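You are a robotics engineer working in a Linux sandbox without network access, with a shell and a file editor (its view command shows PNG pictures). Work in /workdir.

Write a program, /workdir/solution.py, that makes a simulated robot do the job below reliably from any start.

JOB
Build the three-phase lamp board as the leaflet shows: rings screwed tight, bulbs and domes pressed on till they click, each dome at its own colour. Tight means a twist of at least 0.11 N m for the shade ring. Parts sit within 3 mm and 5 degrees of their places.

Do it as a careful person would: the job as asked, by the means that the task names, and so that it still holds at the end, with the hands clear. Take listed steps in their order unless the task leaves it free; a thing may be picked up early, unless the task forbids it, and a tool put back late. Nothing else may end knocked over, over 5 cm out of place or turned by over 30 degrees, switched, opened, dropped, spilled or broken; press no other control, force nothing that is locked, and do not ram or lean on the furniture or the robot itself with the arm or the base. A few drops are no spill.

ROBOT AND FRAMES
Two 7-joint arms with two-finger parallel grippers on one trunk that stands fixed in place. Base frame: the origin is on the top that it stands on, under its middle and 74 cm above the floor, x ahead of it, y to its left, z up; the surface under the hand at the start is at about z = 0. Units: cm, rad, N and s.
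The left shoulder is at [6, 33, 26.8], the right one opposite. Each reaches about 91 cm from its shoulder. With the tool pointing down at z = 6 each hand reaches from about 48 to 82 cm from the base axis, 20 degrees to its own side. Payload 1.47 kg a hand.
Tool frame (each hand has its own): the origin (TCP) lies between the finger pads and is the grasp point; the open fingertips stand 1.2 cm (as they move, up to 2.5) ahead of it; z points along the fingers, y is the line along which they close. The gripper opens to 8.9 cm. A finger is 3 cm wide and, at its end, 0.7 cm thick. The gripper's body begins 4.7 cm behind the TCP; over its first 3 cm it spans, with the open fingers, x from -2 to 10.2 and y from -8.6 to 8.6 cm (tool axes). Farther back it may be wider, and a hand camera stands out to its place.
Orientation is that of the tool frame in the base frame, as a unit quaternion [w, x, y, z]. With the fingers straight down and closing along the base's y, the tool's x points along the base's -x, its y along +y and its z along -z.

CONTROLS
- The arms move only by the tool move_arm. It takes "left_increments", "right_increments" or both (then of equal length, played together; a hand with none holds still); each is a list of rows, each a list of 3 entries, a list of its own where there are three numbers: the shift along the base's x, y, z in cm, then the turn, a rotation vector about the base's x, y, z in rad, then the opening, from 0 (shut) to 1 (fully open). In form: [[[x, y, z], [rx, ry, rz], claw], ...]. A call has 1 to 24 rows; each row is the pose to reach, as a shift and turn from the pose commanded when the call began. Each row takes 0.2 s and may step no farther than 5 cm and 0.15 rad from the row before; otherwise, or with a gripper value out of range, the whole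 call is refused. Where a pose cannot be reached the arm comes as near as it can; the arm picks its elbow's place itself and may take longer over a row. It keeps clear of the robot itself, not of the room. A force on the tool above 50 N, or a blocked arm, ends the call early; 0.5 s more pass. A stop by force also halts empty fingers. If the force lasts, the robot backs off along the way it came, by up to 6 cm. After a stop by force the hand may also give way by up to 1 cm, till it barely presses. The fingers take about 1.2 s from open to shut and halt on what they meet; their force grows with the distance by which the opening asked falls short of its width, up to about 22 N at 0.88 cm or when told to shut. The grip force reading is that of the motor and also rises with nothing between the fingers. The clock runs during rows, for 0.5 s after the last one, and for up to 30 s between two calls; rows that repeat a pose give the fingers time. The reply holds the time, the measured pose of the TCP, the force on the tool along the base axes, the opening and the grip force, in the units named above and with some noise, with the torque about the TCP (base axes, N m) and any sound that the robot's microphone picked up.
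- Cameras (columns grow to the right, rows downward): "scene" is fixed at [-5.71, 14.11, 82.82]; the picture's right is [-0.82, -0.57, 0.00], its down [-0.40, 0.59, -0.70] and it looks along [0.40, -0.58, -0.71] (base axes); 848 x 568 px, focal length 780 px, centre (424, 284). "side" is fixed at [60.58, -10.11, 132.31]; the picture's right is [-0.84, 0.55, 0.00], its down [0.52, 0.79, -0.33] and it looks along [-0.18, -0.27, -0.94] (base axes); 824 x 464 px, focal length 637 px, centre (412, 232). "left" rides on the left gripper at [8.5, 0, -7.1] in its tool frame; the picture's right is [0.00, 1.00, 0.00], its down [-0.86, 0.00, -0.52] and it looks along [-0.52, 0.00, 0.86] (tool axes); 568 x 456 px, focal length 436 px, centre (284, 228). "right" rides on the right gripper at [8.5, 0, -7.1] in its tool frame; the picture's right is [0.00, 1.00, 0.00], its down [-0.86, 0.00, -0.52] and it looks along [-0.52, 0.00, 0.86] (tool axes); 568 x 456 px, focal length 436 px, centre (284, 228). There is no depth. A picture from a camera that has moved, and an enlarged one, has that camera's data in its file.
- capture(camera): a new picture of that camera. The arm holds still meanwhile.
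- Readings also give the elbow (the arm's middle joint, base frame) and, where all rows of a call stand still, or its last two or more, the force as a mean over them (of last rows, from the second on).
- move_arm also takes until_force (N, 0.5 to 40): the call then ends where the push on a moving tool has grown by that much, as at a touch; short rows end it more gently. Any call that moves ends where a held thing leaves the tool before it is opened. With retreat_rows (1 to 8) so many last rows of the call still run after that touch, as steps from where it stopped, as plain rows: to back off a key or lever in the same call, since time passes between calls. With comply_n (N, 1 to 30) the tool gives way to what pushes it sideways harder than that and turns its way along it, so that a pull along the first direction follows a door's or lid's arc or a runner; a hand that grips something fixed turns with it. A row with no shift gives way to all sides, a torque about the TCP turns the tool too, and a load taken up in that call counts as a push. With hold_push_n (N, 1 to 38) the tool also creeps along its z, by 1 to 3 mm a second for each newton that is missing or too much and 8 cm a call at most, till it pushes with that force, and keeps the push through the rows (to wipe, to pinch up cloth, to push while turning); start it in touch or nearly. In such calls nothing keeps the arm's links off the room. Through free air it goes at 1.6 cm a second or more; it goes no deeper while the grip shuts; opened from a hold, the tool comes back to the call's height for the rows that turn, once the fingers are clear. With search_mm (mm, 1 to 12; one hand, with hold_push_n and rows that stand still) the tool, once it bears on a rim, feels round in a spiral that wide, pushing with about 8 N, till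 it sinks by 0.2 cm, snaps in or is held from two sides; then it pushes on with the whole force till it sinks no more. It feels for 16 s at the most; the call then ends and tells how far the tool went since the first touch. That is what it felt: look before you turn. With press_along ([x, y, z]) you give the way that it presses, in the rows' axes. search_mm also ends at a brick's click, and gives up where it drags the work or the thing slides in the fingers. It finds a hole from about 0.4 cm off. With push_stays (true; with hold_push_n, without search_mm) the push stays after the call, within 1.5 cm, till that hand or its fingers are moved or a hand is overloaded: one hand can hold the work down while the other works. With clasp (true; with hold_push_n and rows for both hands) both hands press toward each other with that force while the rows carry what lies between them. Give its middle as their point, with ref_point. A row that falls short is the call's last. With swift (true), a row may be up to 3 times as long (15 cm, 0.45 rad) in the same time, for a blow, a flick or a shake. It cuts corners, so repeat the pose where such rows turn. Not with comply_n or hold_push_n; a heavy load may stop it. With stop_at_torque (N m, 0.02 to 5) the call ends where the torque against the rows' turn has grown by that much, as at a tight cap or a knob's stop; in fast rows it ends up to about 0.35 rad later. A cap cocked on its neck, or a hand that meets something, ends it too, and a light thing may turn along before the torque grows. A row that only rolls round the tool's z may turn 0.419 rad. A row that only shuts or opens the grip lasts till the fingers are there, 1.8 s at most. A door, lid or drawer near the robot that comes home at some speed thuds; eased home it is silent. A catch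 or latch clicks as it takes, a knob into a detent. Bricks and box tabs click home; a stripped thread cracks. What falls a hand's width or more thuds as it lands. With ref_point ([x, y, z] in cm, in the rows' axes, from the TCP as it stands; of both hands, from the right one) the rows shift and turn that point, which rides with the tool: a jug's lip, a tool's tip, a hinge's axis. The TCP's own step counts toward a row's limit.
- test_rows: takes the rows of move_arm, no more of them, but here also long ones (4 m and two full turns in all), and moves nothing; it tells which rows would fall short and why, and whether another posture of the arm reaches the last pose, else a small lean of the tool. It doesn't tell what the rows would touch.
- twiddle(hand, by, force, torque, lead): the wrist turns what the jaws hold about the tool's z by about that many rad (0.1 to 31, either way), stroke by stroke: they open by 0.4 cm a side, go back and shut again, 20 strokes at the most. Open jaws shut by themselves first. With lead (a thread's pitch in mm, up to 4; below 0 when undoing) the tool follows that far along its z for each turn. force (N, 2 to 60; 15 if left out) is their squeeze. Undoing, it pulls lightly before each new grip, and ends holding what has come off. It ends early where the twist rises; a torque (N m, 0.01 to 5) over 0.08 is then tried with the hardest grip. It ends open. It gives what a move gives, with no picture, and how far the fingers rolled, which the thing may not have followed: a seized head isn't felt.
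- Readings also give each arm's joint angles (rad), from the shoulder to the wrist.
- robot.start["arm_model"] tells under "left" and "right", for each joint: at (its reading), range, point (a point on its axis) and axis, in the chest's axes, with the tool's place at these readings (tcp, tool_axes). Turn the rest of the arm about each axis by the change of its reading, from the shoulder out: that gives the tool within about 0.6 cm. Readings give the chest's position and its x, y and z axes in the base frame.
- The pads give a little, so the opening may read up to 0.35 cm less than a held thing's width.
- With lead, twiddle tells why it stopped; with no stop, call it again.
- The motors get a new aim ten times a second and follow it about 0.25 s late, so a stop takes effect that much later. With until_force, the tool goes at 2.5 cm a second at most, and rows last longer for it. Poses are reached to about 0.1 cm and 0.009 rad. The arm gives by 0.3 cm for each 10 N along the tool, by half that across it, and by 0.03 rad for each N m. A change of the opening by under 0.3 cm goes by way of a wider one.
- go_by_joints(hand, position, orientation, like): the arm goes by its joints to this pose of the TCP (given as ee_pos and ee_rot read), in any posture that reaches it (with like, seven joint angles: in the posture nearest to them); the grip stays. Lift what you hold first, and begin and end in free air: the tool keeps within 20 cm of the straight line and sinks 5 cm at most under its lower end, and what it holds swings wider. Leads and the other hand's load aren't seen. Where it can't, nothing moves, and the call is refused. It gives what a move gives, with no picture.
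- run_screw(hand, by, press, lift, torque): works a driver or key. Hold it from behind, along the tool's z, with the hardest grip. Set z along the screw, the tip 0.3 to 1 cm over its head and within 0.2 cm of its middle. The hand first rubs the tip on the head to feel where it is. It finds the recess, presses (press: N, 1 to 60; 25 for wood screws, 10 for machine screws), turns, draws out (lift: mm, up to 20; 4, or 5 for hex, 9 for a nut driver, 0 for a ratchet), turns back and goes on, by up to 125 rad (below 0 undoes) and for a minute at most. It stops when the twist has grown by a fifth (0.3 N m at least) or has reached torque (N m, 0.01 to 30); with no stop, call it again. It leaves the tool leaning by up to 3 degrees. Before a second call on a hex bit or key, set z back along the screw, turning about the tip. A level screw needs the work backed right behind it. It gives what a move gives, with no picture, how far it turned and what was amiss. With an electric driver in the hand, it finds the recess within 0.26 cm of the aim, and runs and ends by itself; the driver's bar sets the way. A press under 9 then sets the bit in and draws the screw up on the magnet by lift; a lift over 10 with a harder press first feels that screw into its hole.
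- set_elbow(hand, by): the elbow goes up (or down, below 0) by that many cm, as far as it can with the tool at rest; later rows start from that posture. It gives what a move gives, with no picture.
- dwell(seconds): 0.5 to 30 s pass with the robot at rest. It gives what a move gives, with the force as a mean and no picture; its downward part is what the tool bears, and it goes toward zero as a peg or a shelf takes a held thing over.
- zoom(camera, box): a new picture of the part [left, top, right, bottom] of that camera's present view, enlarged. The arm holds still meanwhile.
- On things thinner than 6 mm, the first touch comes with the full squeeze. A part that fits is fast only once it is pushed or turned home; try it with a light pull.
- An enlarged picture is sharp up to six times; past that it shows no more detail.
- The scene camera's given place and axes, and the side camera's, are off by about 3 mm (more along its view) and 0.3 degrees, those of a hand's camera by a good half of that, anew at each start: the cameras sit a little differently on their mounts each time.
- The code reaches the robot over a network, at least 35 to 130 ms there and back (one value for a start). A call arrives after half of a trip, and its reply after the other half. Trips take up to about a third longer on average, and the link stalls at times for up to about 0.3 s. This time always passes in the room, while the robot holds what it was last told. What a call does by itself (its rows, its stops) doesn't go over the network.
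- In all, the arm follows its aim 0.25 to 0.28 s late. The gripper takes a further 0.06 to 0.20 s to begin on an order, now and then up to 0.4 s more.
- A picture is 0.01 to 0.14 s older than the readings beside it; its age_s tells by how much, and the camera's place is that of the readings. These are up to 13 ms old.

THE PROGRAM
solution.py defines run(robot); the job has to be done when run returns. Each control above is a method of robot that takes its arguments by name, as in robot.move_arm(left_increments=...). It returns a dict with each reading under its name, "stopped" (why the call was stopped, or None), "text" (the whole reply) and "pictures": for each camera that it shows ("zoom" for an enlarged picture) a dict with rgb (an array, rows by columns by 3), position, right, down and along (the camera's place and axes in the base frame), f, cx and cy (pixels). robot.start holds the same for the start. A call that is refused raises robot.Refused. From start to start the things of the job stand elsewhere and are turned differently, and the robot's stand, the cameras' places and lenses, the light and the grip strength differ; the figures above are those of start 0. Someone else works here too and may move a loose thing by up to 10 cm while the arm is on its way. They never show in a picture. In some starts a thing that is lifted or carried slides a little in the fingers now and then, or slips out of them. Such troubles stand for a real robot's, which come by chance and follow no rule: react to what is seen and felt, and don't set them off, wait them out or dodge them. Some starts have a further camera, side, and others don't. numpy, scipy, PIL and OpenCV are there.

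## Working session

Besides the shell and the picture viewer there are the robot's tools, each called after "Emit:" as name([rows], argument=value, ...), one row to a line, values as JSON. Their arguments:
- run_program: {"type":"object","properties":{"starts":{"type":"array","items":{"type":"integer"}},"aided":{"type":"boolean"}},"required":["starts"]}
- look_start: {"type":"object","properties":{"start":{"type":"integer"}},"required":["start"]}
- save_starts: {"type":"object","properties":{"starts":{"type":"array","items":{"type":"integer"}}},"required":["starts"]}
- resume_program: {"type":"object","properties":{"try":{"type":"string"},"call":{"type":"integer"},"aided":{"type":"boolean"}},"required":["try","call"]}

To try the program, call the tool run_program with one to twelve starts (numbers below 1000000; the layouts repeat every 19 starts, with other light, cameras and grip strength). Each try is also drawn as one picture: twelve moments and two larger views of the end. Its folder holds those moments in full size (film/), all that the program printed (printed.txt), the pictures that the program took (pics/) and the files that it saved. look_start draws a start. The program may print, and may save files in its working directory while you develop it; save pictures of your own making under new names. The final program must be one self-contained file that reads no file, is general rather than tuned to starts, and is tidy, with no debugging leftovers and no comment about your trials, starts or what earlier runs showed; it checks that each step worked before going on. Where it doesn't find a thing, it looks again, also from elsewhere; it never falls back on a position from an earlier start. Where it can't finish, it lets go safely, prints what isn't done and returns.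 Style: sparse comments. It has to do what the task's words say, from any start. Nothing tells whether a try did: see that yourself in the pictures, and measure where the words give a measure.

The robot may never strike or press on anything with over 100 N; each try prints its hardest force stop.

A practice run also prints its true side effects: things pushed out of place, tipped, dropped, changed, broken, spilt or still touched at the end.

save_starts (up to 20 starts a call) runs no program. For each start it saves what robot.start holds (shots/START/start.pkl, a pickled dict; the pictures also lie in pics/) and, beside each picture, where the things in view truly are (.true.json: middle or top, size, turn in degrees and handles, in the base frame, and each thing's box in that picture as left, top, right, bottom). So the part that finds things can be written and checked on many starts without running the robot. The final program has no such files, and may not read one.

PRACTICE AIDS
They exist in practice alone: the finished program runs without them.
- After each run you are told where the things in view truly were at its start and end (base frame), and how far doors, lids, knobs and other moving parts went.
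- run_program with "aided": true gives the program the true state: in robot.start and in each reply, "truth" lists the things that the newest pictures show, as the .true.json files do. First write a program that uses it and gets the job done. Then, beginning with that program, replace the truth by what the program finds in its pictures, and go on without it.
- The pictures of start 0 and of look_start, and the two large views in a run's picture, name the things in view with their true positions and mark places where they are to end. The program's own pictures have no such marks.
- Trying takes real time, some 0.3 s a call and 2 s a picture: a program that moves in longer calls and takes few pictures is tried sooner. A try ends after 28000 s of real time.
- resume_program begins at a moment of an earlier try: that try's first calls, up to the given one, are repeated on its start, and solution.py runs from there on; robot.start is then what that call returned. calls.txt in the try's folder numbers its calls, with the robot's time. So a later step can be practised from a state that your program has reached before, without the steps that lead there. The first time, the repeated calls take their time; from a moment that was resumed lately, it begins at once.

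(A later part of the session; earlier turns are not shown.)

```bash
cd /workdir && wc -l src/*.py && cat src/m1_base.py src/m2_arm.py
```

```text
  105 src/dev_eyes.py
   57 src/dev_truth.py
  178 src/m1_base.py
  385 src/m2_arm.py
  312 src/m3_fit.py
  316 src/m4_eyes.py
  207 src/m4_find.py
  476 src/m5_job.py
 2036 total
"""Builds the three-phase lamp board: plate, shade rings, bulbs, domes, guard bow.

Lengths are in cm. A thing's frame has its origin in the middle of its underside,
x along its length and z up.
"""
from dataclasses import dataclass, field

import cv2
import numpy as np
from scipy import ndimage
from scipy.sparse.csgraph import dijkstra
from scipy.spatial import ConvexHull
from scipy.spatial.transform import Rotation

HANDS = ('left', 'right')
OTHER = {'left': 'right', 'right': 'left'}
UP = np.array([0.0, 0.0, 1.0])
FULL_WIDTH = 8.89
CAMERA_AT = np.array([8.5, 0.0, -7.1])
CAMERA_ALONG = np.array([-0.517, 0.0, 0.856])

HOLDERS = (-6.0, 0.0, 6.0)
BOARD_TOP, COLLAR_TOP, HOLDER_TOP = 4.0, 5.7, 7.0
BOW_SPAN, BOW_BAR = 9.8, 11.6
SEAT = {'plate': 4.0, 'ring': 4.8, 'bulb': 5.7, 'dome': 5.7, 'bow': 1.5}
HEIGHT = {'plate': 0.4, 'ring': 1.2, 'bulb': 4.65, 'dome': 5.7, 'bow': 12.3}

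# Upright prisms round each thing: shift along it, half length, half width, rounding, height.
SOLIDS = {
    'board': [(0, 11.5, 4.8, 0, BOARD_TOP)] + [(x, 0, 0, 1.4, HOLDER_TOP) for x in HOLDERS],
    'plate': [(0, 11.2, 2.8, 0, 0.4)],
    'ring': [(0, 0, 0, 2.0, 1.2)],
    'bulb': [(0, 0, 0, 1.1, 4.7)],
    'dome': [(0, 0, 0, 1.7, 5.7)],
    'bow': [(0, 9.5, 0, 0.7, 12.3)],
    'stand': [(0, 11.5, 2.5, 0, 3.6)],
}


class Trouble(Exception):
    """A step went wrong and may be tried again."""


class Lost(Trouble):
    """A part is not where it was thought to be."""


def turn(vector):
    return Rotation.from_rotvec(vector).as_matrix()


def rotvec(matrix):
    return Rotation.from_matrix(matrix).as_rotvec()


def rz(angle):
    return turn([0.0, 0.0, angle])


def wrap(angle):
    return (angle + np.pi) % (2 * np.pi) - np.pi


def norm(vectors):
    return np.linalg.norm(vectors, axis=-1)


def unit(vectors):
    return vectors / np.maximum(norm(vectors), 1e-9)[..., None]


def heading_of(rot):
    return np.arctan2(rot[1, 0], rot[0, 0])


def facing(heading, pitch=0.0, roll=0.0):
    """Tool pointing down with its camera towards the heading, then leaned about its y and x."""
    return rz(heading) @ np.diag([1.0, -1.0, -1.0]) @ turn([0, pitch, 0]) @ turn([roll, 0, 0])


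def headings(count):
    return np.arange(count) * 2 * np.pi / count


def fingertip(width):
    """How far the fingertips stand ahead of the TCP."""
    return np.sqrt(30.25 - (width / 2 - 0.9) ** 2) - 3.0


@dataclass(eq=False)
class Thing:
    kind: str
    pos: np.ndarray
    rot: np.ndarray = field(default_factory=lambda: np.eye(3))
    colour: str = ''
    held: bool = False
    fitted: bool = False

    def at(self, points):
        return self.pos + np.asarray(points, float) @ self.rot.T

    def local(self, points):
        return (points - self.pos) @ self.rot

    def copy(self):
        return Thing(self.kind, self.pos.copy(), self.rot.copy(), self.colour, self.held)

    def upright(self):
        return abs(self.rot[2, 2]) > 0.9

    def solids(self):
        if not self.upright():
            reach = max(HEIGHT[self.kind] / 2, SOLIDS[self.kind][0][1])
            return [(*self.at([0, 0, HEIGHT[self.kind] / 2])[:2], 0, 0, 0, reach, 3.4)]
        return [(*self.at([x, 0, 0])[:2], heading_of(self.rot), length, width, rounding, self.pos[2] + height)
                for x, length, width, rounding, height in SOLIDS[self.kind]]


class Room:
    """What the arms must keep off. Until it has been seen, it is taken to be narrow and full."""
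    LEAN = 0.54
    MAST_FOOT = [(0, 0, 0, 0, 0, 5.6, 4.6), (-2.3, 0, 0, 9.7, 2.9, 0, 9.6)]

    def __init__(self):
        self.right_edge = -41.0
        self.far_wall = 64.0
        self.leaflets = [(-200.0, 200.0, 45.0)]
        self.unknown = [(40, 0, 0, 24, 100, 0, 12.8)]
        self.things = []
        self.bay_open = False

    def all(self, kind):
        return [thing for thing in self.things if thing.kind == kind]

    def shelf_gap(self, points):
        """The shelf to the right is one block, or with its bay open: two boards, cartons and a post."""
        x, y, z = np.moveaxis(points, -1, 0)
        past, before = x - 30.3, y - self.right_edge + 2.5
        if not self.bay_open:
            return np.minimum(outside(past, before), before + 10)
        return np.min([outside(past, before, z - 41), outside(past, before, 72 - z),
                       outside(past + 10, before + 11, z - 47.5),
                       outside(np.abs(past + 5) - 5, np.abs(before + 2.5) - 2.5)], 0)

    def wall_gap(self, points):
        """Distance of each point from the shelf, the walls and the leaflets, which lean back."""
        x, y, z = np.moveaxis(points, -1, 0)
        gap = np.minimum(np.minimum(self.shelf_gap(points), self.far_wall - x), x + 32)
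        near = (x > 32) & (z < 40)
        low, high, foot = np.array(self.leaflets).T
        x, y, z = x[near, None], y[near, None], z[near, None]
        ahead = (foot + self.LEAN * z - x) / np.hypot(1, self.LEAN)
        gap[near] = np.minimum(gap[near], outside(ahead, np.maximum(low - y, y - high), z - 27).min(1))
        return gap

    def gap(self, points, skip=()):
        """Distance of each point from the nearest obstacle other than the table."""
        gap = self.wall_gap(points)
        solids = [solid for thing in self.things if thing not in skip for solid in thing.solids()]
        low = points[..., 2] < 22
        gap[low] = np.minimum(gap[low], solid_gap(points[low], self.MAST_FOOT + self.unknown + solids))
        return gap


def solid_gap(points, solids):
    cx, cy, yaw, length, width, rounding, top = np.array(solids).T
    dx, dy = points[:, :1] - cx, points[:, 1:2] - cy
    along = np.abs(dx * np.cos(yaw) + dy * np.sin(yaw)) - length
    across = np.abs(dy * np.cos(yaw) - dx * np.sin(yaw)) - width
    return outside(outside(along, across) - rounding, points[:, 2:] - top).min(1)


def outside(*excess):
    """Signed distance from a box, given how far a point lies beyond each pair of its faces."""
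    excess = np.array(np.broadcast_arrays(*excess))
    return np.sqrt((np.maximum(excess, 0) ** 2).sum(0)) + np.minimum(excess.max(0), 0)


# ---------------------------------------------------------------- arms

def beads(first, last, count):
    return np.linspace(first, last, count)


# Balls (x, y, z, radius) round the right arm's links, from its shoulder, with all joints at zero.
LINKS = [
    np.vstack([beads((0, 0, -24, 5), (0, 0, -12, 4.8), 4), beads((-2, 0, -27, 6.5), (0, 0, -28, 6.5), 2)]),
    np.vstack([beads((0, -1, -8, 4.8), (0, -1, 0, 5.3), 3), (0, 4, 0, 5)]),
    np.vstack([beads((0, 8.5, 0, 5.3), (0, 8.5, 11, 4.8), 4), beads((0, 4, 13, 4.8), (0, -0.5, 17, 5), 3)]),
    np.vstack([beads((1, 0, 22, 4.7), (5.25, 2.5, 29.3, 4.7), 3), (5.25, -4, 29.3, 4.6)]),
    np.vstack([beads((5.25, -9, 29.3, 4.6), (-2.5, -9, 40, 4.4), 4),
               (-2.5, -4, 41, 4.4), (-2.5, 1, 38, 4.5), (-2.5, 0, 46, 4.4)]),
    np.vstack([beads((-2.5, -1, 50, 4.2), (-2.5, -7, 57, 3.3), 3), (-2.5, -7, 63.5, 4.2)]),
    np.vstack([beads((-2.5, 2, 63.5, 4.5), (-10.1, 0, 63.5, 4.4), 3),
               beads((-10.1, 0, 60.5, 4.2), (-10.1, 0, 70, 4.2), 3)]),
]
MAST = np.vstack([beads((-0.5, 0, 10, 2.6), (-17, 0, 66, 2.6), 19), (-15, 0, 72, 11)])


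def gripper_balls(width):
    """Balls (x, y, z, radius, distance to keep) round the gripper, in the tool frame."""
    half, tip = width / 2, fingertip(width)
    side = [(x, half + 0.3, tip - 0.4, 0.4, 0.2) for x in (-1.15, 0, 1.15)]
    side += [(x, half + 0.6, tip - z, 0.7, 0.2) for x in (-0.9, 0, 0.9) for z in (1.6, 2.6, 3.6)]
    side += [(x, half + 1.3, tip - 4.6, 1.3, 0.4) for x in (-0.7, 0.7)]
    side += [(0, 2.2 + 0.42 * width, -4.0, 1.8, 0.5), (0, 3.6 + 0.35 * width, -6.0, 2.0, 0.5),
             (0, 2.3, -7.4, 3.0, 0.5), (0, 1.6, -11, 3.8, 0.6), (0, 1.5, -15.5, 4.3, 0.8)]
    side = np.array(side)
    middle = [(-3.9, 0, -9.9, 2.2, 0.6), (8.7, 0, -8, 2.3, 0.6), (6, 0, -10.5, 1.8, 0.6), (3.8, 0, -12.5, 1.8, 0.6)]
    return np.vstack([side, side * [1, -1, 1, 1, 1], middle])


def load_balls(kind, hold):
    """Balls round a part, in the frame of the tool whose pose in the part's frame is `hold`."""
    if kind == 'plate':
        balls = [(x, y, 0.2, 1.5) for x in np.linspace(-10, 10, 9) for y in (-1.5, 1.5)]
    elif kind == 'bow':
        balls = [(x, 0, z, 0.8) for x in (-BOW_SPAN, BOW_SPAN) for z in np.linspace(0.8, BOW_BAR, 6)]
    else:
        radius = SOLIDS[kind][0][3]
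        balls = [(0, 0, z, radius) for z in (0.7 * radius, max(0.7 * radius, HEIGHT[kind] - radius))]
    balls = np.array(balls)
    return np.c_[(balls[:, :3] - hold[0]) @ hold[1], balls[:, 3], [0.5] * len(balls)]


class Arm:
    """Kinematics of one arm, for many postures at once."""

    def __init__(self, model, chest, axes, sign):
        self.sign = sign
        self.low, self.high = np.array(model['range']).T
        self.set_joints(np.array(model['point']) @ axes + chest, unit(np.array(model['axis']) @ axes))
        self.tcp = np.array(model['tcp']) @ axes + chest
        self.tool = Rotation.from_matrix((np.array(model['tool_axes']) @ axes).T).as_matrix()
        zero = -np.array([model['at']])
        (self.tcp,), (self.tool,), (points,), (spins,) = self.chain(zero)
        self.set_joints(points, spins)
        self.link_of = np.concatenate([[k] * len(balls) for k, balls in enumerate(LINKS)])
        self.links = np.vstack(LINKS) * [1, sign, 1, 1] + [*points[0], 0]

    def set_joints(self, points, axes):
        self.points, self.axes = points, axes
        self.cross = np.array([np.cross(np.eye(3), axis) for axis in axes])

    def frames(self, q):
        rot = np.tile(np.eye(3), (len(q), 8, 1, 1))
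        shift = np.zeros((len(q), 8, 3))
        for k, (point, cross) in enumerate(zip(self.points, self.cross)):
            angle = q[:, k, None, None]
            rot[:, k + 1] = rot[:, k] @ (np.eye(3) + np.sin(angle) * cross + (1 - np.cos(angle)) * (cross @ cross))
            shift[:, k + 1] = shift[:, k] + (rot[:, k] - rot[:, k + 1]) @ point
        return rot, shift

    def chain(self, q):
        """The TCP, the tool's axes, and a point on and the direction of each joint's axis."""
        rot, shift = self.frames(q)
        points = np.einsum('nkij,kj->nki', rot[:, :7], self.points) + shift[:, :7]
        axes = np.einsum('nkij,kj->nki', rot[:, :7], self.axes)
        return rot[:, 7] @ self.tcp + shift[:, 7], rot[:, 7] @ self.tool, points, axes

    def solve(self, pos, rot, q, elbow_give=1.0, rounds=25):
        """Postures near q that reach the poses, and which of them do."""
        q = np.array(q, float)
        give = np.array([1, 1, elbow_give, 1, 1, 1, 1])
        for _ in range(rounds):
            tcp, tool, points, axes = self.chain(q)
            error = np.hstack([pos - tcp, 30 * rotvec(rot @ tool.transpose(0, 2, 1))])
            jac = np.concatenate([np.cross(axes, tcp[:, None] - points), 30 * axes], 2) * give[:, None]
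            gram = jac.transpose(0, 2, 1) @ jac + 0.3 * np.eye(6)
            step = (jac @ np.linalg.solve(gram, error[..., None]))[..., 0] * give
            q += step / np.maximum(1, np.abs(step).max(1, keepdims=True) / 0.5)
        q[:, ::2] = wrap(q[:, ::2])
        return q, (norm(error) < 0.02) & (self.slack(q) > 0.06)

    def slack(self, q):
        return np.minimum(np.minimum(q - self.low, self.high - q).min(-1), q[..., 3] - 0.3)

    def seeds(self, pos, rot, swivel):
        wrist = pos - 25 * rot[:, :, 2] - self.points[0]
        bearing = np.arctan2(wrist[:, 1], wrist[:, 0])
        reach = np.clip(norm(wrist) / 70, 0, 1)
        q = np.zeros((len(pos), 7))
        q[:, 0], q[:, 1], q[:, 2] = self.sign * bearing - swivel, 1.8 * reach - 1.2, swivel
        q[:, 3], q[:, 5] = 3.3 - 2.2 * reach, 1.1
        q[:, 6] = wrap(self.sign * (bearing - np.arctan2(rot[:, 1, 0], rot[:, 0, 0])))
        return q

    def balls(self, q, width, load=None):
        """Centres for each posture, radii and distances to keep: the links first, then the hand."""
        rot, shift = self.frames(q)
        hand = gripper_balls(width) if load is None else np.vstack([gripper_balls(width), load])
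        link_of = np.r_[self.link_of, [7] * len(hand)]
        local = np.vstack([self.links[:, :3], hand[:, :3] @ self.tool.T + self.tcp])
        centres = np.einsum('nmij,mj->nmi', rot[:, link_of], local) + shift[:, link_of]
        return centres, np.r_[self.links[:, 3], hand[:, 3]], np.r_[[1.5] * len(self.links), hand[:, 4]], link_of


def spacing(first, second):
    """Distances between two batches of point sets."""
    square = (first ** 2).sum(-1)[..., None] + (second ** 2).sum(-1)[..., None, :]
    return np.sqrt(np.maximum(square - 2 * first @ np.swapaxes(second, -1, -2), 0))


@dataclass(eq=False)
class Plan:
    """A posture from which the tool can go straight to the pose of index `choice`."""
    hand: str
    choice: int
    q: np.ndarray
    score: float


class Body:
    """The robot: its readings, and moves that keep clear of the room."""
    SWIVELS = (0.0, 0.5, -0.5, 1.0, -1.0, 1.6, -1.6)
    PACE = np.array([1.0, 1.0, 0.8, 0.8, 0.5, 0.5, 0.2])

    def __init__(self, robot, room):
        self.robot, self.room = robot, room
        self.state = dict(robot.start)
        chest, axes = np.array(self.state['chest position']), np.array(self.state['chest axes'])
        self.arms = {hand: Arm(self.state['arm_model'][hand], chest, axes, sign)
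                     for hand, sign in zip(HANDS, (-1, 1))}
        self.claw = {hand: min(1.0, self.width(hand) / FULL_WIDTH) for hand in HANDS}
        self.part, self.hold, self.load = (dict.fromkeys(HANDS) for _ in range(3))
        self.rest = {}
        self.heard = ''
        self.random = np.random.default_rng(0)

    def pos(self, hand):
        return np.array(self.state[hand + '_ee_pos'], float)

    def rot(self, hand):
        return Rotation.from_quat(np.roll(self.state[hand + '_ee_rot'], -1)).as_matrix()

    def joints(self, hand):
        return np.array(self.state[hand + '_joint angles'], float)

    def width(self, hand):
        return self.state[hand + '_gripper_width']

    def twist(self, hand):
        return self.state[hand + '_moment'][2]

    def call(self, control, **arguments):
        reply = getattr(self.robot, control)(**arguments)
        self.state.update(reply)
        self.heard += ' ' + str(reply.get('heard') or '')
        for hand, part in self.part.items():
            if part:
                part.rot = self.rot(hand) @ self.hold[hand][1].T
                part.pos = self.pos(hand) - part.rot @ self.hold[hand][0]
        trace(self, control, arguments, reply)  #D
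        return reply

    def attach(self, hand, part):
        """From now on the part rides with the tool."""
        part.held = True
        self.part[hand], self.hold[hand] = part, (part.local(self.pos(hand)), part.rot.T @ self.rot(hand))
        self.load[hand] = load_balls(part.kind, self.hold[hand])

    def detach(self, hand):
        part = self.part[hand]
        part.held = False
        self.part[hand] = self.hold[hand] = self.load[hand] = None
        return part

    # -- planning

    def clearance(self, hand, q, width, load=None, skip=(), other=None, least=0.0):
        """For each posture, the smallest gap as a multiple of the distance to keep."""
        centres, radius, keep, link = self.arms[hand].balls(q, width, load)
        base, base_radius = centres[:, link <= 2], radius[link <= 2]
        ends = link >= 5
        own = (spacing(centres[:, ends], base) - base_radius).min(2) - radius[ends]
        centres, radius, keep = centres[:, link > 0], radius[link > 0], np.maximum(keep[link > 0], least)
        gap = self.room.gap(centres, skip)
        gap = np.minimum(gap, np.where(keep > 0.3, centres[..., 2], centres[..., 2] + 0.6))
        gap = np.minimum(gap, (spacing(centres, MAST[:, :3]) - MAST[:, 3]).min(2) - 0.5)
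        partner = OTHER[hand]
        other = self.joints(partner) if other is None else other
        (fixed,), fixed_radius, _, _ = self.arms[partner].balls(other[None], self.width(partner), self.load[partner])
        gap = np.minimum(gap, (spacing(centres, fixed) - fixed_radius).min(2) - 1.5)
        return np.minimum(((gap - radius) / keep).min(1), 1 + own.min(1))

    def plans(self, hand, poses, width, rise=0.0, load=None, skip=(), costs=None, other=None, need=1.0):
        """Ways to stand shifted by `rise` from one of the poses and go straight to it, the best first."""
        arm = self.arms[hand]
        choice = np.repeat(np.arange(len(poses)), len(self.SWIVELS))
        swivel = np.tile(self.SWIVELS, len(poses))
        pos, rot = (np.array(column)[choice] for column in zip(*poses))
        rise = np.broadcast_to(rise, (len(poses), 3))[choice]
        other = self.rest[OTHER[hand]] if other is None else other
        q, good = arm.solve(pos, rot, arm.seeds(pos, rot, swivel), elbow_give=0.05)
        clear, slack = np.full(len(q), 3.0), arm.slack(q)
        for share in np.linspace(0, 1, 4) if rise.any() else [1]:
            if not good.any():
                return []
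            k = np.flatnonzero(good)
            lifted, reached = arm.solve(pos[k] + share * rise[k], rot[k], q[k], rounds=6)
            gap = self.clearance(hand, lifted, width, load if share == 1 else None, skip, other)
            clear[k], slack[k] = np.minimum(clear[k], gap), np.minimum(slack[k], arm.slack(lifted))
            good[k] = reached & (clear[k] > need) & (np.abs(lifted - q[k]).max(1) < 0.6)
            q[k] = lifted
        score = clear + 2 * np.minimum(slack, 0.4) - 0.4 * np.abs(q[:, 2]) + 2.5 * np.minimum(q[:, 1] + 0.9, 0)
        score -= 0.25 * norm((q - self.joints(hand)) * self.PACE)
        if costs is not None:
            score -= np.asarray(costs)[choice]
        return [Plan(hand, choice[k], q[k], score[k]) for k in np.argsort(-score) if good[k]]

    def edge_is_clear(self, hand, first, last):
        count = 3 + int(norm((last - first) * self.PACE) / 0.03)
        q = np.linspace(first, last, count)
        gap = self.clearance(hand, q, self.width(hand), self.load[hand], least=1.0)
        share = np.linspace(0, 1, count)
        need = np.minimum(1, np.minimum(gap[0] + share, gap[-1] + 1 - share) - 0.1)
        return bool((gap >= need).all())

    def route(self, hand, goal, detour=False):
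        """Postures that lead to the goal, by way of higher ones where the straight way is not free."""
        arm, start = self.arms[hand], self.joints(hand)
        if not detour and self.edge_is_clear(hand, start, goal):
            return [goal]
        ends = np.array([start, goal])
        tcp, tool, _, _ = arm.chain(ends)
        count = 480 if detour else 160
        share = self.random.choice([0.0, 1.0, 0.3, 0.5, 0.7], count)[:, None]
        guess = start + share * (goal - start)
        guess[:, 2] += self.random.normal(0, 0.3, count)
        spread = self.random.choice([0.0, 0.4, 1.0], count)[:, None]
        pos = tcp[0] + share * (tcp[1] - tcp[0]) + spread * self.random.normal(0, 12, (count, 3)) * [1, 1, 0]
        rot = arm.chain(guess)[1]
        away = UP + self.random.random((count, 1)) * (-rot[:, :, 2] - UP)
        pos += away * self.random.uniform(2, 10 + 15 * spread)
        vias, good = arm.solve(pos, rot, guess, elbow_give=0.3, rounds=12)
        good &= self.clearance(hand, vias, self.width(hand), self.load[hand], least=1.0) > 1.3
        nodes = np.vstack([ends, vias[good]])
        cost = norm((nodes[:, None] - nodes) * self.PACE) + 0.15
        cost[0, 1] = cost[1, 0] = 0
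        checked = set()
        for _ in range(250):
            before = dijkstra(cost, indices=0, return_predecessors=True)[1]
            if before[1] < 0:
                break
            path = [1]
            while path[0]:
                path.insert(0, before[path[0]])
            for edge in zip(path, path[1:]):
                if edge not in checked and not self.edge_is_clear(hand, *nodes[list(edge)]):
                    cost[edge] = cost[edge[::-1]] = 0
                    break
                checked.add(edge)
            else:
                return list(nodes[path[1:]])
        return None

    # -- moving

    def travel(self, hand, goal):
        """Go through free air to a posture; False if no way is found."""
        for attempt in range(3):
            path = self.route(hand, goal, detour=attempt > 0)
            if path and all(self.swing(hand, q) for q in path):
                return True
        return False

    def swing(self, hand, goal):
        """Short steps, so that the arm keeps to the checked line between its postures. False if it does not."""
        arm, start = self.arms[hand], self.joints(hand)
        elbow = arm.chain(np.linspace(start, goal, 9))[2][:, 3, 2]
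        count = int(max(np.abs(goal - start)[:6].max() / 0.6, 8 * np.abs(np.diff(elbow)).max() / 6)) + 1
        for q in np.linspace(start, goal, count + 1)[1:]:
            if not self.hop(hand, q) or np.abs(self.joints(hand) - q).max() > 0.3:
                log('   posture', hand, q, self.joints(hand), start, goal)  #D
                return False
        return True

    def hop(self, hand, q):
        (pos,), (rot,), _, _ = self.arms[hand].chain(q[None])
        orientation = np.roll(Rotation.from_matrix(rot).as_quat(), 1)
        try:
            reply = self.call('go_by_joints', hand=hand, position=pos.tolist(),
                              orientation=orientation.tolist(), like=q.tolist())
        except self.robot.Refused as refusal:  #D
            log('   refused', hand, np.round(q, 2), refusal)  #D
            return False  #D
        except self.robot.Refused:
            return False
        if reply['stopped']:
            raise Trouble(reply['stopped'])
        return True

    def way_out_of_shelf(self):
        """Postures that draw the right arm out of the shelf's bay, if it is in there."""
        arm, room, width = self.arms['right'], self.room, self.width('right')
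        path, home = [self.joints('right')], np.array([6, room.right_edge + 25, 56])
        for _ in range(200):
            tries = path[-1] + np.vstack([np.zeros(7), 0.04 * unit(self.random.normal(size=(150, 7)))])
            centres, radius, _, link = arm.balls(tries, width)
            if (room.shelf_gap(centres[0]) - radius).min() > (1.5 if len(path) > 1 else -3):
                break
            room.bay_open = True
            squeeze = np.maximum(0, 2.5 + radius - room.gap(centres))[:, link > 1]
            room.bay_open = False
            cost = (squeeze ** 2).sum(1) + 2 * norm(centres[:, link > 4] - home).mean(1) + 100 * (arm.slack(tries) < 0.1)
            path.append(tries[cost.argmin()])
        return path[::-4][::-1] if len(path) > 1 else []

    def take(self, plans, target=None):
        """Travel to the first plan that works; with `target`, its pose must be in straight reach."""
        for plan in plans[:1] + plans[1::4][:5]:
            self.park(OTHER[plan.hand])
            if self.travel(plan.hand, plan.q) and (target is None or self.in_reach(plan.hand, *target[plan.choice])):
                return plan
        raise Trouble('no free way there')

    def in_reach(self, hand, pos, rot):
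        rows = self.rows(hand, pos, rot, 2.0, 0.14)
        reply = self.robot.test_rows(**{hand + '_increments': rows})
        if any('fall short' in key for key in reply): log('   test_rows', reply['text'])  #D
        return not any('fall short' in key and value for key, value in reply.items())

    def choose_rest(self):
        for hand, y in zip(HANDS, (38, -33)):
            poses = [(np.array([x, y, z]), facing(h)) for x, z in ((24, 58), (30, 55)) for h in headings(8)]
            costs = [0.0] * 8 + [0.5] * 8
            plans = self.plans(hand, poses, FULL_WIDTH, costs=costs, other=np.zeros(7))
            self.rest[hand] = min(plans[:12], key=lambda plan: abs(plan.q[2]) + 0.2 * abs(plan.q[6])).q

    def park(self, hand):
        if np.abs(self.joints(hand) - self.rest[hand]).max() > 0.15 and not self.travel(hand, self.rest[hand]):
            raise Trouble(f'the {hand} arm cannot get out of the way')

    def rows(self, hand, pos, rot, step, turn_step):
        shift, spin = pos - self.pos(hand), rotvec(rot @ self.rot(hand).T)
        count = int(np.clip(np.ceil(max(norm(shift) / step, norm(spin) / turn_step)), 1, 24))
        return [[(shift * k / count).tolist(), (spin * k / count).tolist(), self.claw[hand]]
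                for k in range(1, count + 1)]

    def play(self, hand, rows, **options):
        """Run rows; True if they ended early at a touch or torque that was asked for."""
        reply = self.call('move_arm', **{hand + '_increments': rows}, **options)
        stopped = reply['stopped'] or ''
        if stopped and not any(words in stopped for words in ('asked', 'sank', 'search')):
            raise Trouble(stopped)
        return bool(stopped)

    def move(self, hand, pos, rot=None, step=2.0, **options):
        rot = self.rot(hand) if rot is None else rot
        return self.play(hand, self.rows(hand, pos, rot, step, 0.14), **options)

    def settle(self, hand, pos, rot, within=0.06):
        for _ in range(4):
            error = pos - self.pos(hand)
            if norm(error * [1, 1, 0.4]) < within and norm(rotvec(rot @ self.rot(hand).T)) < 0.012:
                return
            self.move(hand, pos, rot)

    def set_width(self, hand, width):
        self.claw[hand] = float(np.clip(width / FULL_WIDTH, 0, 1))
        self.play(hand, [[[0, 0, 0], [0, 0, 0], self.claw[hand]]])
```

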